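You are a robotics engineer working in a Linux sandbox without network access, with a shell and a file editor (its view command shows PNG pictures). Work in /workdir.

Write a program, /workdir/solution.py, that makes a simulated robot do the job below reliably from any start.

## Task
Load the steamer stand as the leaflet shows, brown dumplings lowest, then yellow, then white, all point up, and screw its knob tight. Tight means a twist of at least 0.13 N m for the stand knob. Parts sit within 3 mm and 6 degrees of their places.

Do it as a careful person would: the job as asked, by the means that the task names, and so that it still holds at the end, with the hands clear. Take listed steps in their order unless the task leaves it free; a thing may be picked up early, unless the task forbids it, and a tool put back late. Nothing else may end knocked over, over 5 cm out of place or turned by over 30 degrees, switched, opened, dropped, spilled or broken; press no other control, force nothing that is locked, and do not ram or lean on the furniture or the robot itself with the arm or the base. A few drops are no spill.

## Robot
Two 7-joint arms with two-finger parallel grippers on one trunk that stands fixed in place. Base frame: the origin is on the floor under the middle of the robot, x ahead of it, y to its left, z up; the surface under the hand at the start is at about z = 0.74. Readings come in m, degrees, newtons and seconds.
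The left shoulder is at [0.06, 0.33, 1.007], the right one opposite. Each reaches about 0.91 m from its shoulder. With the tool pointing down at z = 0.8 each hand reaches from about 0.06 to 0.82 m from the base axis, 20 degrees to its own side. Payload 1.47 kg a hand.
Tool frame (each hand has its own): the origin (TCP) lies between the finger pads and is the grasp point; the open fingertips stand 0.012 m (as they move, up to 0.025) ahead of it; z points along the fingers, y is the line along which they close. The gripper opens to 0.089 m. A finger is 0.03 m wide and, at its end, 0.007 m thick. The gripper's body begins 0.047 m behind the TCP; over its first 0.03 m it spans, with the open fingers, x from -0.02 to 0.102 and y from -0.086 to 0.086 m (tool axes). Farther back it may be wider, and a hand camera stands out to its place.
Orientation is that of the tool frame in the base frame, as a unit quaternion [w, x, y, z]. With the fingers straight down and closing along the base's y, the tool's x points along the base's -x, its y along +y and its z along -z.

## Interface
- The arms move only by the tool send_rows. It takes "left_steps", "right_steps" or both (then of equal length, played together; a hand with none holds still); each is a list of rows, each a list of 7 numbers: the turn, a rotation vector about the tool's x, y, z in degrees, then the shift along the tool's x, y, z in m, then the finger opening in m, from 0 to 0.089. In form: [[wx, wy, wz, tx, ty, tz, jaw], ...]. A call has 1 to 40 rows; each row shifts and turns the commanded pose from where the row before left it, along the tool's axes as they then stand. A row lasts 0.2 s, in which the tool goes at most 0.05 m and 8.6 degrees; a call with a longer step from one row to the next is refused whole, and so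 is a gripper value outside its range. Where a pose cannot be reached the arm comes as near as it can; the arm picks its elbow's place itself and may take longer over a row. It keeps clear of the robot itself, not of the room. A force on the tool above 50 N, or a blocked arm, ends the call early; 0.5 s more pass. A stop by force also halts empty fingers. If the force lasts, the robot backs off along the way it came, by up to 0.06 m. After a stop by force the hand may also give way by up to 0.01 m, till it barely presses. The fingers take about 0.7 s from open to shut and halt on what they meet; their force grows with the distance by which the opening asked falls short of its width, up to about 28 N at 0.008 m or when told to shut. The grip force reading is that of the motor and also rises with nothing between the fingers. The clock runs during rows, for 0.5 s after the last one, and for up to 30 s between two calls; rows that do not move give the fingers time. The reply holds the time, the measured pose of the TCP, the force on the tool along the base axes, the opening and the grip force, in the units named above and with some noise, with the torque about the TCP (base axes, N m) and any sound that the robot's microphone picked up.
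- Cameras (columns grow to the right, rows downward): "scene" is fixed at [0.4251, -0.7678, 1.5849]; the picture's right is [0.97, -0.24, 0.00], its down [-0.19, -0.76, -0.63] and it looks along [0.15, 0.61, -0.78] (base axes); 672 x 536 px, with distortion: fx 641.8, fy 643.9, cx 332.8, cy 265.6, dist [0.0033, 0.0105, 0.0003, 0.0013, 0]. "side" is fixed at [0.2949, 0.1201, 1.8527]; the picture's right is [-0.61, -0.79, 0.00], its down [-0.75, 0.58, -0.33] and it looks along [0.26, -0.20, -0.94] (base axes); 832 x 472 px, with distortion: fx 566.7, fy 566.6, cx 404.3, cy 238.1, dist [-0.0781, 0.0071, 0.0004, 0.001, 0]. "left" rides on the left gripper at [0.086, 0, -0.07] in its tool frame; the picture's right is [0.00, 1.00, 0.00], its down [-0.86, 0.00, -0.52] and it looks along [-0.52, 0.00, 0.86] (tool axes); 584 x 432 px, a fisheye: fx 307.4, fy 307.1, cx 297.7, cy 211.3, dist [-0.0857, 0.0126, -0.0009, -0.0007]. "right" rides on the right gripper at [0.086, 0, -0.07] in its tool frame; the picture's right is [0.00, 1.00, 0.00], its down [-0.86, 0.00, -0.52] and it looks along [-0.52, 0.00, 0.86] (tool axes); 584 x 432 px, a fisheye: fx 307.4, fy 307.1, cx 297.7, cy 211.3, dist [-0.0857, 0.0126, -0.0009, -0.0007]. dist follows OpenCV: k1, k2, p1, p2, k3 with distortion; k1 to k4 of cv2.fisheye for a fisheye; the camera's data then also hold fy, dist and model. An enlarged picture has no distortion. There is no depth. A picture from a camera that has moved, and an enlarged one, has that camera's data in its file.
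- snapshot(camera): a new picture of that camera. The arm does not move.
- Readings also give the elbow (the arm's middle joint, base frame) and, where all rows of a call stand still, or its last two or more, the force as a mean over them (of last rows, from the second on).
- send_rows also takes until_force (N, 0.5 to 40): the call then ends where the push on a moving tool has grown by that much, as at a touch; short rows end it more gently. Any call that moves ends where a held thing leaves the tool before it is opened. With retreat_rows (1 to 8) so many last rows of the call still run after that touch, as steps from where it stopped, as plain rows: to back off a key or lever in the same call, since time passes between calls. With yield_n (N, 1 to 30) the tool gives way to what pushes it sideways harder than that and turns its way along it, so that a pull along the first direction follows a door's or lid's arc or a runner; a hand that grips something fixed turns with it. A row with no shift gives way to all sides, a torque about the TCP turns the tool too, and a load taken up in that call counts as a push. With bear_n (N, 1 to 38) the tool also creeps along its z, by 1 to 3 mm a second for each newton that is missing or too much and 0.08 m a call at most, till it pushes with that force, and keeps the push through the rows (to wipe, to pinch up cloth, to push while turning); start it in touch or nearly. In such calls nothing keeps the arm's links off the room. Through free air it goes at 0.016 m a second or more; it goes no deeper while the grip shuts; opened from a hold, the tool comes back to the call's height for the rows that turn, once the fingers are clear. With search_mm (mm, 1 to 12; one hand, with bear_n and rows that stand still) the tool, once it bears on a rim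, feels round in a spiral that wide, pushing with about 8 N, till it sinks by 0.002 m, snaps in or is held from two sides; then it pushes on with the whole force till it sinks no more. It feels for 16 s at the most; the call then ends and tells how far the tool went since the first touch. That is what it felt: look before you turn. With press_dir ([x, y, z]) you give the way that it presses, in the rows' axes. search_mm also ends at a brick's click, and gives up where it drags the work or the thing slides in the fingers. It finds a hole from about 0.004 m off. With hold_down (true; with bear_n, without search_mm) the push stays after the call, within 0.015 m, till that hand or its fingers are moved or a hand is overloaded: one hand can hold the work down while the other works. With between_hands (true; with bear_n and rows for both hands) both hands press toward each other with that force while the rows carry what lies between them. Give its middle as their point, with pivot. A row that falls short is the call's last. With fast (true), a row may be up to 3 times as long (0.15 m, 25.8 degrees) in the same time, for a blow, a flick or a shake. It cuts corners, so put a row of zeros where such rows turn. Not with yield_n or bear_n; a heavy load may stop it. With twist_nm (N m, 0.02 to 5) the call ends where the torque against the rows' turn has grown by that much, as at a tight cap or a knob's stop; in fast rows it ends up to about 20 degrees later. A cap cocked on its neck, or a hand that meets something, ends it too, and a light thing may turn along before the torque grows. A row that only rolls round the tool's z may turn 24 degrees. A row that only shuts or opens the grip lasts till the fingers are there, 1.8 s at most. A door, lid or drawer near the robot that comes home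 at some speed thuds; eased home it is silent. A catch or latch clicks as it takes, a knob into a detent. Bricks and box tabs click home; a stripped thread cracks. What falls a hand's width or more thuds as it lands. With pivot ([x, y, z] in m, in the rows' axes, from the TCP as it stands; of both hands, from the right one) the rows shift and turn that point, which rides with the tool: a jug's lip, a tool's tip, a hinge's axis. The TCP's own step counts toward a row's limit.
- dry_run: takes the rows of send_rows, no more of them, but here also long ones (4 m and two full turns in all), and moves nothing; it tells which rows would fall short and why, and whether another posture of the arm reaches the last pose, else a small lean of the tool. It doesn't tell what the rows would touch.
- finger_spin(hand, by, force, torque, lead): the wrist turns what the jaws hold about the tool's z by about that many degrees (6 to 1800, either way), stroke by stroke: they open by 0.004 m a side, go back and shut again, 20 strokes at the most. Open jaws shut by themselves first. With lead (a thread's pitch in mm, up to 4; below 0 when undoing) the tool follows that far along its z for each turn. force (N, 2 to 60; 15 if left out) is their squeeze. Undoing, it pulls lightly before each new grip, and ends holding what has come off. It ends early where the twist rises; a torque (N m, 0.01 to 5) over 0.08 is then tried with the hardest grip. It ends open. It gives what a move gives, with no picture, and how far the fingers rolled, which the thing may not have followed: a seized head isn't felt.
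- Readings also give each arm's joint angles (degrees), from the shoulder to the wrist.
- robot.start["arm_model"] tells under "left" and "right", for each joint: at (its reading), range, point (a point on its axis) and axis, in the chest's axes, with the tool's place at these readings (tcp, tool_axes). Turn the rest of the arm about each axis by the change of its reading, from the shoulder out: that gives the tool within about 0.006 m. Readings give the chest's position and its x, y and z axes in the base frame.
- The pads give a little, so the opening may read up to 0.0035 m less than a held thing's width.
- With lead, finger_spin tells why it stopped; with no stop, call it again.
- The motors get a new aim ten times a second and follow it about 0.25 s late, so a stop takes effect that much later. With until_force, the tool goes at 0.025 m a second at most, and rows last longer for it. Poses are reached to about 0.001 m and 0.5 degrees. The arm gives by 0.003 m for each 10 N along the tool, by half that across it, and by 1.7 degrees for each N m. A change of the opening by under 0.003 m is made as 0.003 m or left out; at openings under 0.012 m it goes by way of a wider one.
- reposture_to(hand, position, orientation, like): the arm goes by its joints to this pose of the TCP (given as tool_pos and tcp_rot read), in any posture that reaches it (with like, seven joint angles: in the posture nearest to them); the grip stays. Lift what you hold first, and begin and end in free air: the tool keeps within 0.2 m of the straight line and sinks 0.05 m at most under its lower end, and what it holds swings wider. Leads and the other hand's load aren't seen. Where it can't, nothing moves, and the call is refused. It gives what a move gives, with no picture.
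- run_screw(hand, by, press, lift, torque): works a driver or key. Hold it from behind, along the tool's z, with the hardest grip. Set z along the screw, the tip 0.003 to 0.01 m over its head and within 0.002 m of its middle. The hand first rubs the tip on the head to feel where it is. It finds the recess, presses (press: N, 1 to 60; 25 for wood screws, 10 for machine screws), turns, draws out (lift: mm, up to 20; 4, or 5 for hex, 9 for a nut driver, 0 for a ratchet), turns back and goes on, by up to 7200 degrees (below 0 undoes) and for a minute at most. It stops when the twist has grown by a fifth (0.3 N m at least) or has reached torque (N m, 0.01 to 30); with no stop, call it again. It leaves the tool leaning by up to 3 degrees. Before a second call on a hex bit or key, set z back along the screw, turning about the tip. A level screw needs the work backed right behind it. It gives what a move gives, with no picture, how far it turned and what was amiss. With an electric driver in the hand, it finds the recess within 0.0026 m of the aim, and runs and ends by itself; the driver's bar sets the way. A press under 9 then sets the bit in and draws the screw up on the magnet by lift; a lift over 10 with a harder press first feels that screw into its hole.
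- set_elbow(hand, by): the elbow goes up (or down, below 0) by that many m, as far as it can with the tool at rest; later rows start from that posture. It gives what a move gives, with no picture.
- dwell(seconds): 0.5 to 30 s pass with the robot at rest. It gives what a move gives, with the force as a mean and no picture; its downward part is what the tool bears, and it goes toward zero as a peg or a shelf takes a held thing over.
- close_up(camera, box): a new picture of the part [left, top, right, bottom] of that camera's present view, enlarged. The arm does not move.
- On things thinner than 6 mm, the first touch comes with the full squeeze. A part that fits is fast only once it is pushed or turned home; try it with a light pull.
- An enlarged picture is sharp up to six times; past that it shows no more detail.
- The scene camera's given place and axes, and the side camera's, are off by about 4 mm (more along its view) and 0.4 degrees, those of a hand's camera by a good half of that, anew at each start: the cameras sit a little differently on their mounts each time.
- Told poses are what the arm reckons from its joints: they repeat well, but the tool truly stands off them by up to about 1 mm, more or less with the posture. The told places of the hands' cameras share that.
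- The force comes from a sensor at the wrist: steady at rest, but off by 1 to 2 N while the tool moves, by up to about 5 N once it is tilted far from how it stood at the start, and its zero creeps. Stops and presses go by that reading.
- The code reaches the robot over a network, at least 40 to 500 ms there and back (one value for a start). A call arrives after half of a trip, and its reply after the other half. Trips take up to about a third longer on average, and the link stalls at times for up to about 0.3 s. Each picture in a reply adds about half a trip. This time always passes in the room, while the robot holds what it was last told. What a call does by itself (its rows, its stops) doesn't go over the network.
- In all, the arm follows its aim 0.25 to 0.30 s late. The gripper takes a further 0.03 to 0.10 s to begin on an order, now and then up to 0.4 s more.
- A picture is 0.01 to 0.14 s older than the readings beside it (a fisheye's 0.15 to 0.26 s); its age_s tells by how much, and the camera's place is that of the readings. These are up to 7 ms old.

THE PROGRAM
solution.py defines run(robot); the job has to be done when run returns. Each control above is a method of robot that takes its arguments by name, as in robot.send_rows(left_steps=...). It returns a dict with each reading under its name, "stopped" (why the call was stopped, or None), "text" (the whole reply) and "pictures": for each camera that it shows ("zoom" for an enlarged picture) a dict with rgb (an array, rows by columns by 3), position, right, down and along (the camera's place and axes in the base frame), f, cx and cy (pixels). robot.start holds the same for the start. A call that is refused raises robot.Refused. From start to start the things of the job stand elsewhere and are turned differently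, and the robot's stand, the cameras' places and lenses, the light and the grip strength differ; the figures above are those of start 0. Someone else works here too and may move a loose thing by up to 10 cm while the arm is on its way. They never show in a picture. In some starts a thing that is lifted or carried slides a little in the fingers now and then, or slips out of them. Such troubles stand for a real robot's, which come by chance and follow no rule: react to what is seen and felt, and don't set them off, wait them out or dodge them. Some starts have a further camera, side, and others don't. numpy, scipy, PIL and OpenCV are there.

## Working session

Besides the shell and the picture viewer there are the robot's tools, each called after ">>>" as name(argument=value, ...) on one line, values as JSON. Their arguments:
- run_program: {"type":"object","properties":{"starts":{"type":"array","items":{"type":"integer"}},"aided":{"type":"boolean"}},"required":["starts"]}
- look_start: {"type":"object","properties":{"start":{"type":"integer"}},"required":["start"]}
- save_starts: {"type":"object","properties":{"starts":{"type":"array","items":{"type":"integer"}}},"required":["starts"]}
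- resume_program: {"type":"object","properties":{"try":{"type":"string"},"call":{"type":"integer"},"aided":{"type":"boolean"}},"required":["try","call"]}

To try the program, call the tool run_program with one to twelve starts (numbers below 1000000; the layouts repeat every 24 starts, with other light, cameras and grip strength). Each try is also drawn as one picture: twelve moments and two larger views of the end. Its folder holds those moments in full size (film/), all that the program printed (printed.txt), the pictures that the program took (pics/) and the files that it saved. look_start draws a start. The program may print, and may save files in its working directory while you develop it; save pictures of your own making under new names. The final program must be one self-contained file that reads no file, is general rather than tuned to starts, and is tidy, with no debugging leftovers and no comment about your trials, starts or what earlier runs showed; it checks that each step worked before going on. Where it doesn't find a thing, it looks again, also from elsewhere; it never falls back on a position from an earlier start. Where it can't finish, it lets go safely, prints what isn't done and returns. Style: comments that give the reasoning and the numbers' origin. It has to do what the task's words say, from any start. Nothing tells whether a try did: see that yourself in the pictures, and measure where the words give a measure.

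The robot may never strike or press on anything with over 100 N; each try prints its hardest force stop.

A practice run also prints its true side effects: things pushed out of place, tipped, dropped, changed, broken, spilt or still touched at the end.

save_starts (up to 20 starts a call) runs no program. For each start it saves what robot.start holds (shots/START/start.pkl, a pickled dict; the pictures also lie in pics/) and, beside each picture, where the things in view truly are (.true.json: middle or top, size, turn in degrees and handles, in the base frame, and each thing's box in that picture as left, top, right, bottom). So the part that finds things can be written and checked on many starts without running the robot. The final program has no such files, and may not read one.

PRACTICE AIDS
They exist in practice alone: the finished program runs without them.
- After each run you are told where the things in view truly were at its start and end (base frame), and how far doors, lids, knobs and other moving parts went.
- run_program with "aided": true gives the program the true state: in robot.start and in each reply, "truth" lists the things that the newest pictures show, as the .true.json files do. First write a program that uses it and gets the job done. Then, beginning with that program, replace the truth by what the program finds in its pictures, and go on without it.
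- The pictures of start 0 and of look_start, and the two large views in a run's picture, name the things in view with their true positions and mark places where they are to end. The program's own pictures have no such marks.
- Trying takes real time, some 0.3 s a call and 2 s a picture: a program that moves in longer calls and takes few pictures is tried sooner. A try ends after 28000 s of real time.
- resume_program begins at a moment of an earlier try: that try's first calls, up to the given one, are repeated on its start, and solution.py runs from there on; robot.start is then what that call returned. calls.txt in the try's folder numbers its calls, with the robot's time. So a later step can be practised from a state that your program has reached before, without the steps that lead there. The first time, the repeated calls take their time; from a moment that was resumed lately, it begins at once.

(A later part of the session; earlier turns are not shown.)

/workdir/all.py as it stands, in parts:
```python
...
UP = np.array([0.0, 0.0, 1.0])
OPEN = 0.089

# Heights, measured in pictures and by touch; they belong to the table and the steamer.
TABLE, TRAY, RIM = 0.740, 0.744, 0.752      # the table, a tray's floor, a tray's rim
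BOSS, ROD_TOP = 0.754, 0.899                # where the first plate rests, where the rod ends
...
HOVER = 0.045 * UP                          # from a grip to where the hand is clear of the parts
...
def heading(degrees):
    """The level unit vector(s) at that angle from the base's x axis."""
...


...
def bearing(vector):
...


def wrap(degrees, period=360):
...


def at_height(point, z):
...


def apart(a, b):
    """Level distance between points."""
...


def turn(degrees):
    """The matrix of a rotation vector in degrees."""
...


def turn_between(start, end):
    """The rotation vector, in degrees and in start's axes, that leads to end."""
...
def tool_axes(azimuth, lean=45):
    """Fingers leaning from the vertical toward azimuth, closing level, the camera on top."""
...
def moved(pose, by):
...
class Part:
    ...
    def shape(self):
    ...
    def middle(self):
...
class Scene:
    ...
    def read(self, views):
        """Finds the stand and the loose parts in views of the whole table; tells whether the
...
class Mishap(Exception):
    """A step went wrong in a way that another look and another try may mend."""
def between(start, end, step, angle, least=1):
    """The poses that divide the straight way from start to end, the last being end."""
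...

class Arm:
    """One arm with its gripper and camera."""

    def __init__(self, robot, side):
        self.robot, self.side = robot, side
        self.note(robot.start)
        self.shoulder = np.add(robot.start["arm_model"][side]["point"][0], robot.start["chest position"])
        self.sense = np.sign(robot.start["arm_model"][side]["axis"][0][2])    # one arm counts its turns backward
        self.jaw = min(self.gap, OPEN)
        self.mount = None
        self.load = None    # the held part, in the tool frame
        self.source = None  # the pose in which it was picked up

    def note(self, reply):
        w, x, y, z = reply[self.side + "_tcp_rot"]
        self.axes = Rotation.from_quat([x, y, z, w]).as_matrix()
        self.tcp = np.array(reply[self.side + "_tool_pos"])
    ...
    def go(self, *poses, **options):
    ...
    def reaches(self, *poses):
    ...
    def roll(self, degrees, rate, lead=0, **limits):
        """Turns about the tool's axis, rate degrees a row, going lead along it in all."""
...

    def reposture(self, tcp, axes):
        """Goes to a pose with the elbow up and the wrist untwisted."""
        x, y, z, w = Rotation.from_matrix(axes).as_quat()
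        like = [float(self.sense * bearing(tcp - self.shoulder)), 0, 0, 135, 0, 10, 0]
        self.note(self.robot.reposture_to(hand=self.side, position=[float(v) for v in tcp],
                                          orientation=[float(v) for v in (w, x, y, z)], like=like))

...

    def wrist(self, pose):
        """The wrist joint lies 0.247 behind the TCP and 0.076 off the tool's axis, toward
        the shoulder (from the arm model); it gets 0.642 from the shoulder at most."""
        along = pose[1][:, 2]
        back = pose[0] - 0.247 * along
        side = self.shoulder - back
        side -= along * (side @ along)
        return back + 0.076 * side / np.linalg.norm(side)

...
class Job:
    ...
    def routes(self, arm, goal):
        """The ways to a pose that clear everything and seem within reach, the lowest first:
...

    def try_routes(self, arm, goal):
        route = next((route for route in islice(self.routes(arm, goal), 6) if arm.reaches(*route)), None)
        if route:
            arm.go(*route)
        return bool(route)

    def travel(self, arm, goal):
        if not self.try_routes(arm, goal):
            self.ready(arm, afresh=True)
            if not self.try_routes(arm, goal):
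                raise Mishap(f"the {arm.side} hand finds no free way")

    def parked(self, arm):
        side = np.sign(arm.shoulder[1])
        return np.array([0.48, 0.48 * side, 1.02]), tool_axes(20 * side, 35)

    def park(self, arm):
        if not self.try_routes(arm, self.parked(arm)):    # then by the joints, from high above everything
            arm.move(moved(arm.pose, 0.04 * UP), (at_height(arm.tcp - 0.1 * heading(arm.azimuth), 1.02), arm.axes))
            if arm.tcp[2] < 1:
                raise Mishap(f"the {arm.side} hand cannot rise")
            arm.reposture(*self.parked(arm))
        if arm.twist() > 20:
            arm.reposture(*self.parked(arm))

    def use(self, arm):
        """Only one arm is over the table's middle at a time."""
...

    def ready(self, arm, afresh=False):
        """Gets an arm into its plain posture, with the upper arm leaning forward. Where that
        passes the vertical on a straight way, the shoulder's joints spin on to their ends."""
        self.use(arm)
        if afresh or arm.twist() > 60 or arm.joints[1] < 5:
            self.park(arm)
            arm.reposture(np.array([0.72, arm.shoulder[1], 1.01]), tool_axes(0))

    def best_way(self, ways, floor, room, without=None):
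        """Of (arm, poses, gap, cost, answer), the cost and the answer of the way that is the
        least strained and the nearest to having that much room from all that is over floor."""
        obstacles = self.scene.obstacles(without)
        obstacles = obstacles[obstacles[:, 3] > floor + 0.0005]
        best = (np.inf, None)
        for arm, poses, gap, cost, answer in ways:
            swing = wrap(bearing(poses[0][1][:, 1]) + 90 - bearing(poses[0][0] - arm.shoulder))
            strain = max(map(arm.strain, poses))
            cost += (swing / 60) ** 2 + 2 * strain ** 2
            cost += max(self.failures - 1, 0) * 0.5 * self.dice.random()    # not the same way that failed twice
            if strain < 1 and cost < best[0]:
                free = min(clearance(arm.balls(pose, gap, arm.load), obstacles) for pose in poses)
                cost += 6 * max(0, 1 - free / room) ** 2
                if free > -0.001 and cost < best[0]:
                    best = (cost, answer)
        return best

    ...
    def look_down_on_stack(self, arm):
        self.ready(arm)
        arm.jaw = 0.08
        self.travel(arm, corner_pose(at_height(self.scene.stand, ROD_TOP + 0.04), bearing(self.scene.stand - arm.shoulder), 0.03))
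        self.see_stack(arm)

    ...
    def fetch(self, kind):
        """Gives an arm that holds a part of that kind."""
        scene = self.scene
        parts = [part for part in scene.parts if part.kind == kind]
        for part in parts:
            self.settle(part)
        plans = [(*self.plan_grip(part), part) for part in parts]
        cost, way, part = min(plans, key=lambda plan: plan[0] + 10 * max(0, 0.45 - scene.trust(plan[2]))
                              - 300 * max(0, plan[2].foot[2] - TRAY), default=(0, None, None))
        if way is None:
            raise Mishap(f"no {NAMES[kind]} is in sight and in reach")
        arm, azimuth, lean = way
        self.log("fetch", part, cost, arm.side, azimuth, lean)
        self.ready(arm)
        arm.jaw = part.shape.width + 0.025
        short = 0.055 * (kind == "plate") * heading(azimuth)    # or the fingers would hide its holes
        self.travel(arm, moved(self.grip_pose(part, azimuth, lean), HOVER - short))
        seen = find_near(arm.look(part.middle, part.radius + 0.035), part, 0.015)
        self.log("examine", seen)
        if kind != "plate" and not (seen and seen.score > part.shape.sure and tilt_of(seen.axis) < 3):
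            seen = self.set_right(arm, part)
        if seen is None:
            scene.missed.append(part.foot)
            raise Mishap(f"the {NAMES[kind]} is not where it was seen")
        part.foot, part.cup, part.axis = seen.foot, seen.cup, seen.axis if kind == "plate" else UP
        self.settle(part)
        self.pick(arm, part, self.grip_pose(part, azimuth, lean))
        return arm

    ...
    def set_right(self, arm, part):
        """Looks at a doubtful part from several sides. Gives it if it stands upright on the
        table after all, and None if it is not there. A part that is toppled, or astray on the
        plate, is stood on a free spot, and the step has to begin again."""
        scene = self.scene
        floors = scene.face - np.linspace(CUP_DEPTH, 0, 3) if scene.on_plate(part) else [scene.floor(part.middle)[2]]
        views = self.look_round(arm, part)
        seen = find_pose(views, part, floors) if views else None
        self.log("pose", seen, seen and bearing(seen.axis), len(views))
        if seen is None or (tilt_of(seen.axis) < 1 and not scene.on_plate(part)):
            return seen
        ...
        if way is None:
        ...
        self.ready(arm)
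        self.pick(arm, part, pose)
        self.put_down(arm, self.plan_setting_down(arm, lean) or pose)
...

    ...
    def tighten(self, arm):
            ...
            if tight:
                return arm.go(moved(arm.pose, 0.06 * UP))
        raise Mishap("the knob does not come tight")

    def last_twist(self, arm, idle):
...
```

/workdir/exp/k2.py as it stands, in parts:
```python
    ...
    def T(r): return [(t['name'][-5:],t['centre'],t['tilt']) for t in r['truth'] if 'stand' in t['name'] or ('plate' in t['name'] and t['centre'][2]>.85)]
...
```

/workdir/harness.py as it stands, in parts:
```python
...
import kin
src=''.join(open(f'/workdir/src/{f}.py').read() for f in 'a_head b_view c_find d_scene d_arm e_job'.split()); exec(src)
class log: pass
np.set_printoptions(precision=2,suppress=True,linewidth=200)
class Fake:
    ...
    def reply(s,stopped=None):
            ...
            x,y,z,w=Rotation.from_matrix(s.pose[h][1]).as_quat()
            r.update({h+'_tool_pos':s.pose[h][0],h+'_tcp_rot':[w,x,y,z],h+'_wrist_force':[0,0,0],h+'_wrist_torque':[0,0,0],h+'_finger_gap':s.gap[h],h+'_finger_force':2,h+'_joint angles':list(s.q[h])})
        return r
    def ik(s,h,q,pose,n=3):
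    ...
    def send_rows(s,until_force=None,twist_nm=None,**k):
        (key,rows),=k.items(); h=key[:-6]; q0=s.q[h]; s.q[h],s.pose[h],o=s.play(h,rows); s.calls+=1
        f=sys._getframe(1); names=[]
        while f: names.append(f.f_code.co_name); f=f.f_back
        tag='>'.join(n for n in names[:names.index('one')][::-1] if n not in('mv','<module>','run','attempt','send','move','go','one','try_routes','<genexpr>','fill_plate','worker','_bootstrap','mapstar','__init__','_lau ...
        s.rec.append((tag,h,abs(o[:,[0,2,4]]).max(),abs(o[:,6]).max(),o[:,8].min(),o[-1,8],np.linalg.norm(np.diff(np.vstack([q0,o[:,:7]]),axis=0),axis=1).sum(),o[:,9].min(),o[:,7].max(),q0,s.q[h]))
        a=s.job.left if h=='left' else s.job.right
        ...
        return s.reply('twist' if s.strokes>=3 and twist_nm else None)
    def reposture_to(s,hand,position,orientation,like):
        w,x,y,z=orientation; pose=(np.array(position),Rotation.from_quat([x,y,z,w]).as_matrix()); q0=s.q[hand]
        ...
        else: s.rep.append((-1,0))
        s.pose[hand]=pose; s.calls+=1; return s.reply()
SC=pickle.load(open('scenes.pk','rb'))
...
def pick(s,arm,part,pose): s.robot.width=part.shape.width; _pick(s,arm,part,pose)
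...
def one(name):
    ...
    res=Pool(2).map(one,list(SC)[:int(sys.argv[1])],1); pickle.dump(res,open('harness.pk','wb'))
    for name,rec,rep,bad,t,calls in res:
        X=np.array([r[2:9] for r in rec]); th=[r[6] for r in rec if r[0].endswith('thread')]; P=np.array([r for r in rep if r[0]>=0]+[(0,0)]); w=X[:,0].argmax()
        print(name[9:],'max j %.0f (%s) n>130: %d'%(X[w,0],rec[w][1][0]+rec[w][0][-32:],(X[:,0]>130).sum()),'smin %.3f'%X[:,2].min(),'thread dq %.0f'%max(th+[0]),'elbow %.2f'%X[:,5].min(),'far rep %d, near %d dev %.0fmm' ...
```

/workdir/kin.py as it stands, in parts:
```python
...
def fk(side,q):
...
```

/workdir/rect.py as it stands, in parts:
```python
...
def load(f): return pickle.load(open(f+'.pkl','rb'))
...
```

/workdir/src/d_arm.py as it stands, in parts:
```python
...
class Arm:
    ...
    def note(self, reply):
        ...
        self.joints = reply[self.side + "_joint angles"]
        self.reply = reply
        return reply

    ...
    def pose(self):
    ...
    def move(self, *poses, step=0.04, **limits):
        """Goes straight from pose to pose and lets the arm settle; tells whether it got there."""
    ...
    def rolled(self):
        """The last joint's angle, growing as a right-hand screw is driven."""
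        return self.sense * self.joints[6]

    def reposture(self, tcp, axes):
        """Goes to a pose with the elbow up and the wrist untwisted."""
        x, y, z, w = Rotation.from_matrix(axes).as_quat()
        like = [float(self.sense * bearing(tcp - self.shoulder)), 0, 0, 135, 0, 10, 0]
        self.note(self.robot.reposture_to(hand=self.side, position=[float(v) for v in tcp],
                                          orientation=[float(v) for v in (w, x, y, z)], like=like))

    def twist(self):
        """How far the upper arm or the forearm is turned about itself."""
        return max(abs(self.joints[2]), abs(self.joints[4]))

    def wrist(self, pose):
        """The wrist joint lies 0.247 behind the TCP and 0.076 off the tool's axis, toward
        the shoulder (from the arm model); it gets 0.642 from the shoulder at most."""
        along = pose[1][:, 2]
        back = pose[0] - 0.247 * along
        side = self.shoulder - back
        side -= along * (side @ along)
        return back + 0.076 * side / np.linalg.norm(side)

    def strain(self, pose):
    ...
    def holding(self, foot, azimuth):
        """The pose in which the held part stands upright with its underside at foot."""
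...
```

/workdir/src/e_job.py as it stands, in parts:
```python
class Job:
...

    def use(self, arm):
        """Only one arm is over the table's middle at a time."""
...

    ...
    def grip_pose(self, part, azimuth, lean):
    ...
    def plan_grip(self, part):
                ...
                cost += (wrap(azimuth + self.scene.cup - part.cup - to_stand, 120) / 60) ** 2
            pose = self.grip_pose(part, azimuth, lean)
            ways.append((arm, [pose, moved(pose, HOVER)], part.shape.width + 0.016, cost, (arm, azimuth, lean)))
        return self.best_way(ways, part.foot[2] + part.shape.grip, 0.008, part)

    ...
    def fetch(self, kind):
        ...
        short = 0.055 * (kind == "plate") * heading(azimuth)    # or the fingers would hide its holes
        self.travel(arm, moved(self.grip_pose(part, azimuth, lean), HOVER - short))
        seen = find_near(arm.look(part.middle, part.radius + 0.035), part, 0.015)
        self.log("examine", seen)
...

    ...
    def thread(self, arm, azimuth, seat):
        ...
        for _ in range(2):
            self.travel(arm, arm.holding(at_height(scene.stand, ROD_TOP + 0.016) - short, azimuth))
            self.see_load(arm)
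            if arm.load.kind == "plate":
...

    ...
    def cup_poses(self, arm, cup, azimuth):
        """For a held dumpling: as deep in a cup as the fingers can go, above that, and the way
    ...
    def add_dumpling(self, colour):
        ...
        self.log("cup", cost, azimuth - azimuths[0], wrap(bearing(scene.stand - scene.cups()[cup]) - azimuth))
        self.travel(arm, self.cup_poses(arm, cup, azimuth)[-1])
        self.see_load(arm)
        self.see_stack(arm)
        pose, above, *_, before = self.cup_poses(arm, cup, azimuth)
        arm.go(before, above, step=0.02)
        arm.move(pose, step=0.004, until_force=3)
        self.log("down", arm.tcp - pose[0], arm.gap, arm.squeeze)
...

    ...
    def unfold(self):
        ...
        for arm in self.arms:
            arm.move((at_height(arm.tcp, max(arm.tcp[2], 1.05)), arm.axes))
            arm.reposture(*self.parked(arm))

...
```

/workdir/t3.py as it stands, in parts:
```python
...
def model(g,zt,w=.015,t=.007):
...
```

```bash
cd /workdir && cat > ed.py <<'E'
def sub(f,a,b):
    f='/workdir/src/'+f+'.py'; s=open(f).read(); assert s.count(a)==1,(f,a,s.count(a)); open(f,'w').write(s.replace(a,b))
def cut(f,a,z,b):
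    """replace from marker a up to (not including) marker z"""
    f='/workdir/src/'+f+'.py'; s=open(f).read(); assert s.count(a)==1,(f,a,s.count(a)); i=s.index(a); j=s.index(z,i+1); open(f,'w').write(s[:i]+b+s[j:])
E
python3 - <<'E'
from ed import *
sub('d_arm','''class Arm:
    """One arm with its gripper and camera."""

    def __init__(self, robot, side):
        self.robot, self.side = robot, side
        self.note(robot.start)
        self.shoulder = np.add(robot.start["arm_model"][side]["point"][0], robot.start["chest position"])
        self.sense = np.sign(robot.start["arm_model"][side]["axis"][0][2])    # one arm counts its turns backward
''','''class Chain:
    """Foresees an arm's joint angles; each method takes many postures at once.

    The robot follows a straight way with the least turn of its joints. Where the upper arm
    is upright and the hand in line with the forearm, as they tend to be over this table,
    that can spin the shoulder to its end, and the arm shakes hard.
    """

    def __init__(self, model):
        self.at, self.axes, self.points, self.tcp = (np.array(model[key]) for key in ("at", "axis", "point", "tcp"))

    def jacobian(self, joints):
        """How the tool shifts (m) and turns (rad) for a radian of each joint."""
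        rot, shift, axes, points = np.eye(3)[None], np.zeros((len(joints), 3)), [], []
        for axis, point, change in zip(self.axes, self.points, (joints - self.at).T):
            points.append(shift + rot @ point)
            rot = rot @ turn(change[:, None] * axis)
            axes.append(rot @ axis)
            shift = points[-1] - rot @ point
        return np.concatenate([np.cross(axes, shift + rot @ self.tcp - points), axes], 2).transpose(1, 2, 0)

    def follow(self, joints, poses):
        """The postures along the straight ways through these poses."""
        found = [joints]
        for start, end in zip(poses, poses[1:]):
            count = len(between(start, end, 0.006, 1.5))
            step = np.r_[end[0] - start[0], np.radians(start[1] @ turn_between(start[1], end[1]))] / count
            for _ in range(count):
                jacobian = self.jacobian(found[-1])
                square = jacobian @ jacobian.transpose(0, 2, 1) + 1e-5 * np.eye(6)
                found.append(found[-1] + np.degrees(np.einsum("nij,ni->nj", jacobian, np.linalg.inv(square) @ step)))
        return np.array(found)

    def swivel(self, joints):
        """Postures 15 degrees apart that leave the tool where it is, the given one in the middle."""
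        now, found = np.array([joints, joints]), [joints]
        way = np.linalg.svd(self.jacobian(now))[2][:, -1] * [[-1], [1]]
        for step in range(1, 151):
            free = np.linalg.svd(self.jacobian(now))[2][:, -1]
            way = free * np.sign((free * way).sum(1, keepdims=True))
            now = now + 1.5 * way
            if step % 10 == 0:
                found = [now[0], *found, now[1]]
        return np.array(found)

    def prepare(self, joints, poses):
        """The postures through which to swivel first, so that the way through these poses is
        calm and ends well clear of a dead point; None if the joints would near their ends (175)."""
        starts = self.swivel(np.array(joints))
        steps = np.arange(len(starts)) - len(starts) // 2
        paths = self.follow(starts, poses)
        twist = abs(paths[:, :, ::2]).max((0, 2))
        aside = abs(np.sin(np.radians(paths[..., 1])) * np.sin(np.radians(paths[..., 2]))).max(0)    # of the elbow
        slack = np.linalg.svd(self.jacobian(paths[-1]), compute_uv=False)[:, -1]
        cost = (np.maximum(twist - 100, 0) / 30) ** 2 + (aside / 0.7) ** 4 + (0.06 / slack) ** 2 + ((paths[-1, :, 2:5:2] / 120) ** 2).sum(1)
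        cost += abs(steps) / 10 + np.linalg.norm(np.diff(paths, axis=0), axis=2).sum(0) / 300
        best = np.where(twist < 160, cost, np.inf).argmin()
        if twist[best] < 160:
            return [starts[k] for k in np.argsort(abs(steps)) if 0 < steps[k] * np.sign(steps[best]) <= abs(steps[best])]
        return None


class Arm:
    """One arm with its gripper and camera."""

    def __init__(self, robot, side):
        self.robot, self.side = robot, side
        self.note(robot.start)
        self.chain = Chain(robot.start["arm_model"][side])
        self.shoulder = self.chain.points[0] + robot.start["chest position"]
        self.sense = np.sign(self.chain.axes[0, 2])    # one arm counts its turns backward
''')
cut('d_arm','    def reposture(self','    def wrist(','''    def reposture(self, tcp, axes, like=None):
        """Goes to a pose by the joints; unless told otherwise, with the elbow up and the wrist untwisted."""
        x, y, z, w = Rotation.from_matrix(axes).as_quat()
        if like is None:
            like = [self.sense * bearing(tcp - self.shoulder), 0, 0, 135, 0, 10, 0]
        self.note(self.robot.reposture_to(hand=self.side, position=[float(v) for v in tcp], like=[float(v) for v in like],
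                                          orientation=[float(v) for v in (w, x, y, z)]))

''')
cut('e_job','    def try_routes(','    def parked(','''    def try_routes(self, arm, goal):
        for route in islice(self.routes(arm, goal), 6):
            start, postures = arm.pose, arm.chain.prepare(arm.joints, [arm.pose, *route])
            for joints in postures or ():
                arm.reposture(*start, joints)
            if postures is not None and arm.reaches(*route):
                arm.go(*route)
                return True
        return False

    def travel(self, arm, goal):
        self.use(arm)
        if not self.try_routes(arm, goal):
            self.park(arm)
            arm.reposture(*self.parked(arm))
            if not self.try_routes(arm, goal):
                raise Mishap(f"the {arm.side} hand finds no free way")

''')
sub('e_job','''        if arm.twist() > 20:
            arm.reposture(*self.parked(arm))
''','')
cut('e_job','    def ready(','    def best_way','')
sub('e_job','''        self.ready(arm)
        arm.jaw = 0.08
''','''        arm.jaw = 0.08
''')
sub('e_job','''        self.ready(arm)
        arm.jaw = part.shape.width + 0.025''','''        arm.jaw = part.shape.width + 0.025''')
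sub('e_job','''        self.ready(arm)
        self.pick(arm, part, pose)''','''        self.pick(arm, part, pose)''')
sub('e_job','''                self.ready(arm)
''','')
sub('e_job','''        arm.jaw = 0.08
        for back, aside''','''        self.use(arm)
        arm.jaw = 0.08
        for back, aside''')
E
time python3 harness.py 12
```

```text
multiprocessing.pool.RemoteTraceback: 
"""
Traceback (most recent call last):
  File "/workdir/harness.py", line 75, in one
    with contextlib.redirect_stdout(io.StringIO()): job.run()
                                                    ~~~~~~~^^
  File "<string>", line 1467, in run
  File "<string>", line 1029, in use
  File "<string>", line 1020, in park
  File "<string>", line 1001, in try_routes
  File "<string>", line 898, in reposture
  File "/workdir/harness.py", line 46, in reposture_to
    s.q[hand],e,_,_=s.ik(hand,np.array(like,float),pose,60); assert e<.003,(pose,like)
                                                                    ^^^^^^
AssertionError: ((array([ 0.55, -0.02,  0.97]), array([[ 0.51,  0.86, -0.  ],
       [ 0.86, -0.51, -0.  ],
       [-0.  , -0.  , -1.  ]])), [-139.783240569247, -70.72055076998933, 92.52034162439959, 20.948218395040815, -99.39869372987339, -106.9359014575589, 138.7051978133899])
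"""

The above exception was the direct cause of the following exception:

Traceback (most recent call last):
  File "/workdir/harness.py", line 79, in <module>
    res=Pool(2).map(one,list(SC)[:int(sys.argv[1])],1); pickle.dump(res,open('harness.pk','wb'))
AssertionError: ((array([ 0.55, -0.02,  0.97]), array([[ 0.51,  0.86, -0.  ],
       [ 0.86, -0.51, -0.  ],
       [-0.  , -0.  , -1.  ]])), [-139.783240569247, -70.72055076998933, 92.52034162439959, 20.948218395040815, -99.39869372987339, -106.9359014575589, 138.7051978133899])

real	1m48.666s
user	3m25.248s
sys	0m6.207s
```

```bash
cd /workdir && python3 - <<'E'
from ed import *
cut('d_arm','    def prepare(','class Arm:','''    def prepare(self, joints, poses):
        """The postures through which to swivel first, so that the way through these poses is
        calm and ends well clear of a dead point; None if no such way keeps the joints 15 degrees
        from their ends and the elbow up. The weights are a matter of taste."""
        starts = self.swivel(np.array(joints))
        steps = np.arange(len(starts)) - len(starts) // 2
        paths = self.follow(starts, poses)
        twist = abs(paths[:, :, ::2]).max((0, 2))
        aside = abs(np.sin(np.radians(paths[..., 1:3])).prod(2)).max(0)    # 1 with the upper arm level and sideways
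        slack = np.linalg.svd(self.jacobian(paths[-1]), compute_uv=False)[:, -1]
        cost = abs(steps) / 10 + np.linalg.norm(np.diff(paths, axis=0), axis=2).sum(0) / 300
        cost += (np.maximum(twist - 100, 0) / 30) ** 2 + (aside / 0.7) ** 4
        cost += (0.06 / slack) ** 2 + ((paths[-1, :, 2:5:2] / 120) ** 2).sum(1)
        cost[(twist > 160) | (aside > 0.9)] = np.inf
        if np.isinf(cost.min()):
            return None
        best = steps[cost.argmin()]
        return [starts[len(starts) // 2 + k * np.sign(best)] for k in range(1, abs(best) + 1)]


''')
sub('e_job','''                return arm.go(moved(arm.pose, 0.06 * UP))
''','''                arm.go(moved(arm.pose, 0.06 * UP))
                return arm.roll(-arm.rolled, 23)
''')
E
time python3 harness.py 12
```

```text
25 max j 143 (ladd_plate>fetch>pick>pick) n>130: 11 smin 0.006 thread dq 51 elbow 1.07 far rep 2, near 180 dev 3mm calls 414 cpu 22 []
28 max j 188 (ladd_plate>withdraw) n>130: 22 smin 0.005 thread dq 219 elbow 1.08 far rep 2, near 187 dev 2mm calls 420 cpu 17 []
29 max j 192 (ladd_plate>withdraw) n>130: 9 smin 0.003 thread dq 220 elbow 1.05 far rep 2, near 177 dev 2mm calls 411 cpu 23 []
30 max j 147 (radd_dumpling>travel) n>130: 11 smin 0.001 thread dq 154 elbow 0.86 far rep 2, near 203 dev 132mm calls 437 cpu 23 []
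24 max j 130 (radd_dumpling>fetch>travel) n>130: 0 smin 0.005 thread dq 40 elbow 1.09 far rep 2, near 157 dev 2mm calls 389 cpu 18 []
27 max j 157 (radd_knob>fetch>travel) n>130: 37 smin 0.000 thread dq 105 elbow 0.87 far rep 3, near 224 dev 237mm calls 461 cpu 22 []
26 max j 145 (ladd_plate>fetch>travel) n>130: 17 smin 0.003 thread dq 52 elbow 1.07 far rep 2, near 164 dev 3mm calls 399 cpu 14 []
32 max j 133 (ladd_plate>travel) n>130: 1 smin 0.009 thread dq 60 elbow 1.06 far rep 2, near 186 dev 20mm calls 420 cpu 13 []
33 max j 160 (radd_knob>fetch>travel) n>130: 12 smin 0.016 thread dq 78 elbow 0.79 far rep 2, near 209 dev 233mm calls 445 cpu 17 []
35 max j 135 (radd_dumpling>fetch>pick>pick) n>130: 3 smin 0.008 thread dq 56 elbow 1.01 far rep 2, near 164 dev 2mm calls 398 cpu 14 []
37 max j 154 (ld_dumpling>fetch>travel>use>park) n>130: 1 smin 0.007 thread dq 80 elbow 1.08 far rep 2, near 211 dev 20mm calls 445 cpu 18 []
38 max j 124 (radd_dumpling>fetch>travel) n>130: 0 smin 0.013 thread dq 45 elbow 1.08 far rep 2, near 147 dev 2mm calls 379 cpu 17 []
real	1m52.049s
user	3m32.062s
sys	0m7.343s
```

```bash
cd /workdir && cp src/d_arm.py old/d_arm_chain.py && cp src/e_job.py old/e_job_chain.py && python3 - <<'E'
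from ed import *
cut('d_arm','class Chain:','class Arm:','')
sub('d_arm','''        self.chain = Chain(robot.start["arm_model"][side])
        self.shoulder = self.chain.points[0] + robot.start["chest position"]
        self.sense = np.sign(self.chain.axes[0, 2])    # one arm counts its turns backward
''','''        self.shoulder = np.add(robot.start["arm_model"][side]["point"][0], robot.start["chest position"])
        self.outward = np.sign(self.shoulder[1])
        self.sense = np.sign(robot.start["arm_model"][side]["axis"][0][2])    # one arm counts its turns backward
''')
sub('d_arm','''        self.reply = reply
''','''        self.elbow = np.array(reply[self.side + "_elbow"])
        self.reply = reply
''')
cut('d_arm','    def reposture(self','    def wrist(','''    def reposture(self, tcp, axes):
        """Goes to a pose by the joints, into the posture with the elbow swung out."""
        x, y, z, w = Rotation.from_matrix(axes).as_quat()
        like = [self.sense * bearing(tcp - self.shoulder) - 90, 45, 105, 130, -75, 40, 40]
        self.note(self.robot.reposture_to(hand=self.side, position=[float(v) for v in tcp], like=[float(v) for v in like],
                                          orientation=[float(v) for v in (w, x, y, z)]))

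    def swing_elbow(self):
        """Brings the elbow back to SWIVEL from its highest place; tells whether it was on the outer side."""
        line = self.wrist(self.pose) - self.shoulder
        side = heading(bearing(line) + 90)
        up = np.cross(line, side) / np.linalg.norm(line)
        out, high = self.outward * (self.elbow - self.shoulder) @ side, (self.elbow - self.shoulder) @ up
        by = float(up[2] * (np.hypot(out, high) * np.cos(np.radians(SWIVEL)) - high))
        log.sw = np.degrees(np.arctan2(out, high))
        if out > 0 and abs(by) > 0.025:
            self.note(self.robot.set_elbow(hand=self.side, by=by))
        return out > 0

''')
sub('a_head','OPEN = 0.089\n','OPEN = 0.089\nSWIVEL = 50\n')
cut('e_job','    def try_routes(','    def travel(','''    def try_routes(self, arm, goal):
        route = arm.swing_elbow() and next((route for route in islice(self.routes(arm, goal), 6) if arm.reaches(*route)), None)
        if route:
            arm.go(*route)
        return bool(route)

''')
s=open('harness.py').read()
s=s.replace("h+'_joint angles':list(s.q[h])})","h+'_joint angles':list(s.q[h]),h+'_elbow':kin.fk(h,s.q[h])[3][3]})")
s=s.replace("    def reposture_to(",'''    def set_elbow(s,hand,by):
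        q=s.q[hand]; z=lambda q:kin.fk(hand,q)[3][3][2]; goal=z(q)+by; q0=q
        for _ in range(200):
            n=np.linalg.svd(kin.fk(hand,q)[2])[2][-1]*2; c=max((q+n,q-n),key=lambda c:np.sign(by)*z(c)); c=s.ik(hand,c,s.pose[hand])[0]
            if (z(c)-z(q))*by<=0 or abs(c[::2]).max()>170: break
            q=c
            if (z(q)-goal)*by>0: break
        s.q[hand]=q; s.rep.append((np.linalg.norm(q-q0),0)); s.sw.append(log.sw); s.calls+=1; return s.reply()
    def reposture_to(''').replace("s.Q=[]","s.sw=[]").replace("R.calls\n","(R.calls,round(min(R.sw+[50])),round(max(R.sw+[50])))\n")
s=s.replace("class log: pass","class log: pass\nimport os; SWIVEL=int(os.environ.get('SW',SWIVEL))")
open('harness.py','w').write(s)
E
python3 - <<'E'
from kin import *
for h in('left','right'):
    x,R,J,pt=fk(h,[-90,43,86,120,-78,25,40]); print(h,x,pt[3],R[:,2],R[:,1])
E
time python3 harness.py 12
```

```text
left [0.66 0.42 0.99] [0.11 0.53 1.22] [ 0.71 -0.02 -0.7 ] [-0.03 -1.    0.  ]
right [ 0.66 -0.42  0.99] [ 0.11 -0.53  1.22] [ 0.71  0.02 -0.7 ] [ 0.03 -1.   -0.  ]
25 max j 154 (radd_dumpling) n>130: 51 smin 0.003 thread dq 43 elbow 0.99 far rep 5, near 27 dev 270mm calls (269, 24, 94) cpu 21 []
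28 max j 174 (radd_sleeve>fetch>pick>pick) n>130: 90 smin 0.022 thread dq 68 elbow 0.99 far rep 6, near 25 dev 275mm calls (268, 8, 91) cpu 16 []
29 max j 158 (radd_dumpling) n>130: 72 smin 0.001 thread dq 51 elbow 0.99 far rep 5, near 26 dev 273mm calls (267, 19, 93) cpu 20 []
30 max j 156 (radd_dumpling) n>130: 65 smin 0.002 thread dq 48 elbow 0.99 far rep 5, near 22 dev 273mm calls (263, 20, 91) cpu 17 []
24 max j 189 (radd_dumpling>travel>park) n>130: 83 smin 0.015 thread dq 38 elbow 1.00 far rep 10, near 28 dev 278mm calls (278, 19, 88) cpu 16 []
27 max j 163 (radd_dumpling>fetch>travel>park) n>130: 64 smin 0.014 thread dq 65 elbow 0.98 far rep 5, near 34 dev 258mm calls (276, 2, 94) cpu 20 []
26 max j 153 (radd_dumpling) n>130: 74 smin 0.046 thread dq 41 elbow 0.99 far rep 5, near 24 dev 279mm calls (266, 10, 92) cpu 14 []
32 max j 174 (radd_sleeve>fetch>pick>pick) n>130: 88 smin 0.001 thread dq 40 elbow 0.99 far rep 6, near 28 dev 286mm calls (272, 1, 90) cpu 17 []
33 max j 164 (radd_dumpling>fetch>travel>park) n>130: 70 smin 0.002 thread dq 56 elbow 1.00 far rep 6, near 35 dev 278mm calls (280, 2, 93) cpu 19 []
35 max j 152 (radd_dumpling) n>130: 79 smin 0.034 thread dq 40 elbow 0.97 far rep 5, near 24 dev 281mm calls (266, 4, 92) cpu 14 []
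37 max j 162 (radd_dumpling>fetch>travel) n>130: 74 smin 0.017 thread dq 87 elbow 1.00 far rep 6, near 22 dev 288mm calls (264, 26, 90) cpu 16 []
38 max j 149 (radd_dumpling>travel) n>130: 71 smin 0.003 thread dq 35 elbow 0.98 far rep 5, near 25 dev 260mm calls (267, 21, 94) cpu 17 []
real	1m47.925s
user	3m21.290s
sys	0m8.000s
```

```bash
cd /workdir && cat > t28.py <<'E'
from dev import *
import kin
def ik(h,q,pose,j3=None,n=80):
    q=np.array(q,float); free=[0,1,3,4,5,6] if j3 is not None else list(range(7))
    if j3 is not None: q[2]=j3
    for _ in range(n):
        x,R,J,pt=kin.fk(h,q); e=np.r_[pose[0]-x,Rotation.from_matrix(pose[1]@R.T).as_rotvec()]
        if np.linalg.norm(e)<1e-4: return q,np.linalg.svd(J)[1][-1]
        J=J[:,free]; d=J.T@np.linalg.solve(J@J.T+1e-5*np.eye(6),e); q[free]+=np.degrees(d*min(1,.25/np.linalg.norm(d)))
    return None,0
S=np.array([.06,-.33,0])
for z in (.79,.87,.95):
  for r in (.44,.52,.6,.7):
    row=[]
    for sw in (0,10,25,60):
        q,s=ik('right',[0,10,0,135,-40*np.sign(sw),-20,40*np.sign(sw)],(S+[r,0,z],tool_axes(sw)),0); q2,s2=ik('right',[0,10,0,135,80*np.sign(sw),20,-80*np.sign(sw)],(S+[r,0,z],tool_axes(sw)),0)
        if q is None or (q2 is not None and abs(q2[4])<abs(q[4])): q,s=q2,s2
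        row.append('j2%4.0f j5%5.0f j6%4.0f s%.2f'%(q[1],q[4],q[5],s) if q is not None else '-'*27)
    print(z,r,' | '.join(row))
E
python3 t28.py
```

```text
0.79 0.44 j2  22 j5   -0 j6 -49 s0.15 | j2  23 j5  -19 j6 -48 s0.13 | j2  25 j5  -49 j6 -44 s0.11 | j2  14 j5   77 j6  45 s0.18
0.79 0.52 j2  27 j5   -0 j6 -39 s0.16 | j2  28 j5  -21 j6 -39 s0.14 | j2  31 j5  -54 j6 -37 s0.10 | j2  24 j5   74 j6  45 s0.19
0.79 0.6 j2  34 j5   -0 j6 -30 s0.16 | j2  35 j5  -26 j6 -30 s0.13 | j2  39 j5  -69 j6 -31 s0.07 | j2  35 j5   69 j6  46 s0.17
0.79 0.7 j2  45 j5   -0 j6 -17 s0.17 | j2  47 j5  -54 j6 -17 s0.07 | j2  43 j5   90 j6  17 s0.11 | j2  51 j5   61 j6  50 s0.13
0.87 0.44 j2  -1 j5   -0 j6 -30 s0.09 | j2   1 j5  -35 j6 -31 s0.07 | j2   8 j5  -74 j6 -35 s0.07 | j2   1 j5   66 j6  49 s0.19
0.87 0.52 j2  10 j5   -0 j6 -25 s0.09 | j2  12 j5  -37 j6 -26 s0.07 | j2  18 j5  -80 j6 -31 s0.07 | j2  13 j5   65 j6  48 s0.20
0.87 0.6 j2  20 j5   -0 j6 -19 s0.10 | j2  22 j5  -50 j6 -20 s0.06 | j2  19 j5   92 j6  18 s0.11 | j2  26 j5   62 j6  50 s0.18
0.87 0.7 j2  34 j5   -0 j6  -9 s0.14 | j2  34 j5   77 j6   4 s0.07 | j2  34 j5   74 j6  18 s0.12 | j2  43 j5   56 j6  54 s0.13
0.95 0.44 j2 -21 j5    0 j6  -8 s0.09 | j2 -20 j5   78 j6   0 s0.03 | j2 -21 j5   73 j6  19 s0.09 | j2  -9 j5   57 j6  56 s0.20
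0.95 0.52 j2  -5 j5   -0 j6  -9 s0.02 | j2  -4 j5   80 j6   2 s0.04 | j2  -5 j5   75 j6  19 s0.10 | j2   5 j5   57 j6  54 s0.20
0.95 0.6 j2   9 j5    0 j6  -6 s0.04 | j2   9 j5   68 j6   4 s0.06 | j2   9 j5   69 j6  19 s0.12 | j2  18 j5   55 j6  55 s0.17
0.95 0.7 j2  25 j5    0 j6   1 s0.12 | j2  25 j5   45 j6   8 s0.10 | j2  26 j5   57 j6  22 s0.13 | j2  37 j5   51 j6  59 s0.12
```

```bash
cd /workdir && cp old/d_arm_chain.py src/d_arm.py && cp old/e_job_chain.py src/e_job.py && python3 - <<'E'
from ed import *
sub('a_head','SWIVEL = 50\n','')
cut('d_arm','class Chain:','class Arm:','''class Chain:
    """Foresees an arm's joint angles, for many postures at once.

    The robot follows a straight way with the least turn of its joints. Where the upper arm
    is upright and the hand in line with the forearm, as they tend to be over this table,
    that can spin the shoulder to its end, and then the arm shakes hard.
    """

    def __init__(self, model, chest):
        self.at, self.axes, self.tool = np.array(model["at"]), np.array(model["axis"]), np.transpose(model["tool_axes"])
        self.points, self.tcp = np.add(model["point"], chest), np.add(model["tcp"], chest)
        self.sense = np.sign(self.axes[0, 2])    # one arm counts its turns backward

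    def step(self, joints, pose):
        """The joints after a step of Newton's method toward a pose, and how far off they were."""
        rot, shift, axes, points = np.eye(3)[None], np.zeros((len(joints), 3)), [], []
        for axis, point, change in zip(self.axes, self.points, (joints - self.at).T):
            points.append(shift + rot @ point)
            rot = rot @ turn(change[:, None] * axis)
            axes.append(rot @ axis)
            shift = points[-1] - rot @ point
        tcp = shift + rot @ self.tcp
        error = np.c_[pose[0] - tcp, Rotation.from_matrix(pose[1] @ (rot @ self.tool).transpose(0, 2, 1)).as_rotvec()]
        effect = np.concatenate([np.cross(axes, tcp - points), axes], 2).transpose(1, 0, 2)
        off = np.linalg.norm(error, axis=1)
        damping = (1e-5 + off ** 2)[:, None, None] * np.eye(6)
        change = effect @ np.linalg.solve(effect.transpose(0, 2, 1) @ effect + damping, error[..., None])
        return joints + np.degrees(change[..., 0]), off

    def follow(self, joints, poses):
        """The postures along the straight ways through these poses."""
        found = [np.atleast_2d(joints)]
        for start, end in zip(poses, poses[1:]):
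            for pose in between(start, end, 0.008, 2):
                found.append(self.step(self.step(found[-1], pose)[0], pose)[0])
        return np.array(found)

    def twist(self, joints, poses):
        """How far any joint that turns a link about itself gets; they all end at 175 degrees."""
        return abs(self.follow(joints, poses)[..., ::2]).max()

    def posture_for(self, poses):
        """The posture at the first pose from which the way through the others is the calmest."""
        first = self.sense * bearing(poses[0][0] - self.points[0])
        joints = np.array([(first - elbow, 15 * lean, elbow, 130, wrist, bend, -wrist) for elbow, lean, (wrist, bend) in
                           product((-60, -30, 0, 30, 60), (-1, 1), ((0, -15), (-70, 25), (0, 25), (70, 25)))], float)
        for _ in range(25):
            joints, off = self.step(joints, poses[0])
        paths = self.follow(joints, poses)
        cost = np.linalg.norm(np.diff(paths, axis=0), axis=2).sum(0) / 3 + abs(paths[..., ::2]).max((0, 2))
        return joints[np.argmin(cost + abs(paths[-1, :, 2]) + 1e4 * off)]


''')
sub('d_arm','''        self.chain = Chain(robot.start["arm_model"][side])
        self.shoulder = self.chain.points[0] + robot.start["chest position"]
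        self.sense = np.sign(self.chain.axes[0, 2])    # one arm counts its turns backward
''','''        self.chain = Chain(robot.start["arm_model"][side], robot.start["chest position"])
        self.shoulder = self.chain.points[0]
''')
sub('d_arm','self.sense * self.joints[6]','self.chain.sense * self.joints[6]')
cut('d_arm','    def reposture(self','    def wrist(','''    def reposture(self, pose, *onward):
        """Goes to a pose by the joints, into a good posture for the way on from there."""
        x, y, z, w = Rotation.from_matrix(pose[1]).as_quat().tolist()
        self.note(self.robot.reposture_to(hand=self.side, position=pose[0].tolist(), orientation=[w, x, y, z],
                                          like=self.chain.posture_for([pose, *onward]).tolist()))

''')
cut('e_job','    def try_routes(','    def use(','''    def try_routes(self, arm, goal, *onward, twist=160):
        """Takes the first route that the joints can follow, also on from the goal; tells whether there was one."""
        for route in islice(self.routes(arm, goal), 8):
            if arm.chain.twist(arm.joints, [arm.pose, *route, *onward]) < twist and arm.reaches(*route):
                arm.go(*route)
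                return True
        return False

    def aloft(self, arm, pose):
        """A pose near the given one that is in easy reach, clear of the leaflet and so high over
        the rod that a move by the joints, which may sink by 5 cm, passes over everything."""
        way = pose[0] - arm.shoulder
        return at_height(arm.shoulder + min(apart(way, 0 * way), 0.66) * heading(bearing(way)), 1.02), pose[1]

    def rise(self, arm):
        if arm.tcp[2] < 1 and not self.try_routes(arm, self.aloft(arm, arm.pose), twist=175):
            arm.go(moved(arm.pose, 0.04 * UP), self.aloft(arm, arm.pose), step=0.01)

    def travel(self, arm, goal, *onward):
        """Goes to a pose on straight ways; if these twist the arm, first by the joints to above it."""
        self.use(arm)
        if not self.try_routes(arm, goal, *onward, twist=TW[bool(arm.load)]):
            self.rise(arm)
            arm.reposture(self.aloft(arm, goal), goal, *onward)
            if not self.try_routes(arm, goal, *onward):
                raise Mishap(f"the {arm.side} hand finds no free way")

    def park(self, arm):
        side = np.sign(arm.shoulder[1])
        self.rise(arm)
        arm.reposture((np.array([0.48, 0.48 * side, 1.02]), tool_axes(20 * side, 35)))

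''')
sub('e_job','''            arm.reposture(*self.parked(arm))

    def run''','''            self.park(arm)

    def run''')
sub('e_job','''            arm.move((at_height(arm.tcp, max(arm.tcp[2], 1.05)), arm.axes))
''','')
sub('e_job','''        self.travel(arm, moved(self.grip_pose(part, azimuth, lean), HOVER - short))
''','''        pose = self.grip_pose(part, azimuth, lean)
        self.travel(arm, moved(pose, HOVER - short), moved(pose, HOVER), pose)
''')
sub('e_job','''            self.travel(arm, arm.holding(at_height(scene.stand, ROD_TOP + 0.016) - short, azimuth))
''','''            above = arm.holding(at_height(scene.stand, ROD_TOP + 0.016), azimuth)
            self.travel(arm, moved(above, -short), above, moved(above, (seat - ROD_TOP - 0.016) * UP))
''')
sub('e_job','''        self.travel(arm, self.cup_poses(arm, cup, azimuth)[-1])
''','''        pose, above, *_, before = self.cup_poses(arm, cup, azimuth)
        self.travel(arm, before, above, pose)
''')
s=open('harness.py').read()
s=s.replace("SWIVEL=int(os.environ.get('SW',SWIVEL))","TW=eval(os.environ.get('TW','100,140'))")
s=s.replace("        s.pose[hand]=pose; s.calls+=1;","""        f=sys._getframe(1); names=[]
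        while f: names.append(f.f_code.co_name); f=f.f_back
        s.hops.append((names[1],names[2],bool(getattr(s.job,hand).load) and getattr(s.job,hand).load.kind,q0,s.q[hand],s.pose[hand],pose,hand))
        s.pose[hand]=pose; s.calls+=1;""").replace("s.sw=[]","s.sw=[]; s.hops=[]").replace("(R.calls,round(min(R.sw+[50])),round(max(R.sw+[50])))","R.calls,R.hops").replace("t,calls in res","t,calls,hops in res")
s=s.replace("'far rep %d, near %d dev %.0fmm'%(len(rep)-len(P)+1,len(P)-1,P[:,1].max()*1e3)","'hops',sum(h[0]=='travel' for h in hops),[h[2] for h in hops if h[2]]")
open('harness.py','w').write(s)
E
time python3 harness.py 12
```

```text
25 max j 138 (ladd_plate>thread) n>130: 4 smin 0.007 thread dq 138 elbow 1.00 hops 12 ['brown', 'yellow', 'white', 'white'] calls 261 cpu 28 []
28 max j 187 (lpling>fetch>travel>use>park>rise) n>130: 4 smin 0.008 thread dq 104 elbow 1.03 hops 9 ['plate', 'brown', 'plate', 'white'] calls 254 cpu 20 []
29 max j 173 (lpling>fetch>travel>use>park>rise) n>130: 4 smin 0.004 thread dq 137 elbow 1.03 hops 10 ['brown', 'plate', 'white'] calls 256 cpu 25 []
30 max j 136 (radd_dumpling>travel) n>130: 1 smin 0.011 thread dq 105 elbow 1.04 hops 6 ['plate', 'brown', 'yellow'] calls 250 cpu 22 []
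24 max j 125 (radd_sleeve>fetch>travel) n>130: 0 smin 0.003 thread dq 42 elbow 1.00 hops 10 ['brown', 'yellow', 'white'] calls 255 cpu 21 []
27 max j 141 (lpling>fetch>travel>use>park>rise) n>130: 8 smin 0.002 thread dq 112 elbow 1.05 hops 18 ['brown', 'brown', 'plate', 'yellow'] calls 270 cpu 27 []
26 max j 132 (radd_dumpling>travel>rise) n>130: 2 smin 0.009 thread dq 74 elbow 1.08 hops 12 ['brown', 'brown', 'yellow', 'white'] calls 260 cpu 18 []
32 max j 129 (radd_dumpling>travel) n>130: 0 smin 0.007 thread dq 68 elbow 0.99 hops 9 ['brown'] calls 253 cpu 16 []
33 max j 150 (radd_dumpling>travel>rise) n>130: 11 smin 0.009 thread dq 104 elbow 1.02 hops 14 ['brown', 'plate', 'white'] calls 265 cpu 24 []
35 max j 132 (radd_dumpling>travel>rise) n>130: 2 smin 0.012 thread dq 65 elbow 1.00 hops 9 ['brown', 'brown'] calls 253 cpu 18 []
37 max j 161 (radd_dumpling>travel>rise) n>130: 1 smin 0.007 thread dq 71 elbow 1.05 hops 13 ['plate', 'brown', 'brown', 'white'] calls 261 cpu 23 []
38 max j 139 (radd_dumpling>fetch>travel) n>130: 1 smin 0.011 thread dq 50 elbow 1.02 hops 8 ['brown', 'brown', 'white'] calls 252 cpu 21 []
real	2m14.063s
user	4m16.769s
sys	0m8.002s
```

```bash
cd /workdir && cat > t29.py <<'E'
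from dev import *
res=pickle.load(open('harness.pk','rb'))
for name,rec,rep,bad,t,calls,hops in res[:8]:
    for i,r in enumerate(rec):
        if r[0].endswith('travel>rise') and 'fetch' not in r[0] and 'survey' not in r[0]:
            h=[h for h in hops if np.allclose(h[3],r[10])]
            if not h: continue
            h=h[0]; S=np.array([.06,.33*(1 if h[7]=='left' else -1),0]); f=lambda p:'r%.2f b%.0f sw%.0f'%(apart(p[0],S),bearing(p[0]-S),wrap(bearing(p[1][:,1])+90-bearing(p[0]-S)))
            print(name[9:],h[2],r[9].round().astype(int),f(h[5]),'->',f(h[6]),h[4].round().astype(int))
E
python3 t29.py
```

```text
25 brown [ -5  36  35 125  39 -29 -46] r0.62 b19 sw0 -> r0.66 b41 sw-85 [ 55  44   3  54 -46  91 104]
25 yellow [  4  28  28 138  22 -31 -26] r0.57 b26 sw0 -> r0.66 b41 sw-85 [ 55  44   3  54 -46  91 104]
25 False [-11  35  62 126  64 -33 -75] r0.59 b34 sw0 -> r0.66 b34 sw0 [ 32  12   2 115  -2   8   1]
25 white [  4  21   9 148   5 -34  -6] r0.52 b12 sw0 -> r0.66 b41 sw-85 [ 55  44   3  54 -46  91 104]
25 white [ 22  16   0 160   0 -41   0] r0.46 b22 sw0 -> r0.66 b26 sw85 [  13   44   -3   54   46   92 -104]
28 plate [ 13  10 -10 129  27  -4 -23] r0.61 b1 sw-0 -> r0.50 b-20 sw2 [ 50 -21 -33 145 -47  10  38]
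28 brown [ 13  33  31 130  61 -43 -39] r0.55 b24 sw-20 -> r0.66 b46 sw-69 [ 57  31   4  76 -49  74  99]
28 plate [-31  14  21 121  42   1 -50] r0.63 b15 sw-10 -> r0.50 b-21 sw7 [ 76 -30 -53 141 -73  26  62]
28 white [ 15  17  15 157   6 -39  -7] r0.48 b28 sw-0 -> r0.66 b46 sw-69 [ 57  31   4  76 -49  74  99]
29 brown [  7  29  29 137  43 -37 -31] r0.55 b23 sw-10 -> r0.66 b47 sw-85 [ 60  44   3  54 -46  91 103]
29 plate [-27  12  22 123  46   1 -53] r0.62 b10 sw-10 -> r0.49 b-24 sw7 [ 74 -30 -50 143 -71  25  61]
29 white [  9  18  20 158   8 -40  -9] r0.47 b26 sw0 -> r0.66 b47 sw-85 [ 60  44   3  54 -46  91 103]
30 plate [ -1 -11   1 154   3  -8  -3] r0.49 b1 sw0 -> r0.52 b-25 sw4 [ 69 -19 -46 140 -58  14  50]
30 brown [ 60  38 -49 131 -30 -26  54] r0.60 b17 sw-10 -> r0.66 b29 sw85 [  15   44   -3   54   46   91 -104]
30 yellow [-32  39  62 146  48 -54 -47] r0.50 b13 sw-10 -> r0.66 b44 sw-85 [ 57  44   3  54 -46  91 104]
24 brown [-15  21  43 159  36 -48 -20] r0.44 b14 sw-10 -> r0.65 b32 sw-85 [ 46  42   3  58 -46  91 105]
24 yellow [-76  24  44 157 -57 -29  -6] r0.42 b-5 sw30 -> r0.65 b32 sw-85 [ 46  42   3  58 -46  91 105]
24 white [ -8  20   4 151   2 -36  -2] r0.51 b-4 sw0 -> r0.65 b17 sw85 [   3   42   -3   58   46   91 -105]
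27 brown [  9  17   0 157   0 -39   0] r0.47 b10 sw0 -> r0.60 b24 sw90 [  10   32   -5   73   45   92 -113]
27 brown [-10  22  -2 146 -86 -43  17] r0.41 b20 sw41 -> r0.60 b41 sw-90 [ 54  32   5  73 -45  92 113]
27 plate [ 30  17   2 109 120 -30 -96] r0.57 b-15 sw20 -> r0.52 b-33 sw-20 [ 33 -13   0 138  51  19 -64]
27 yellow [ 15  18   3 154   1 -38  -2] r0.49 b17 sw0 -> r0.60 b24 sw90 [  10   32   -5   73   45   92 -113]
26 brown [ 60  37 -49 132 -28 -27  52] r0.59 b17 sw-10 -> r0.66 b27 sw69 [ 16  31  -4  76  49  74 -99]
26 brown [ 41  26   4 137  53 -34 -21] r0.54 b27 sw-20 -> r0.66 b40 sw-69 [ 51  31   4  76 -49  74  99]
26 yellow [-24  39  39 121  28 -21 -51] r0.64 b8 sw10 -> r0.66 b40 sw-69 [ 51  31   4  76 -49  74  99]
26 False [  9  30  39 117  66 -22 -71] r0.63 b34 sw0 -> r0.66 b34 sw0 [ 32  12   2 115  -2   8   1]
26 white [ 20  20   0 151   0 -36   0] r0.51 b20 sw0 -> r0.66 b40 sw-69 [ 51  31   4  76 -49  74  99]
32 brown [ 54  20 -12 151  43 -36  -5] r0.48 b25 sw-20 -> r0.66 b38 sw-85 [ 52  44   3  54 -46  91 104]
```

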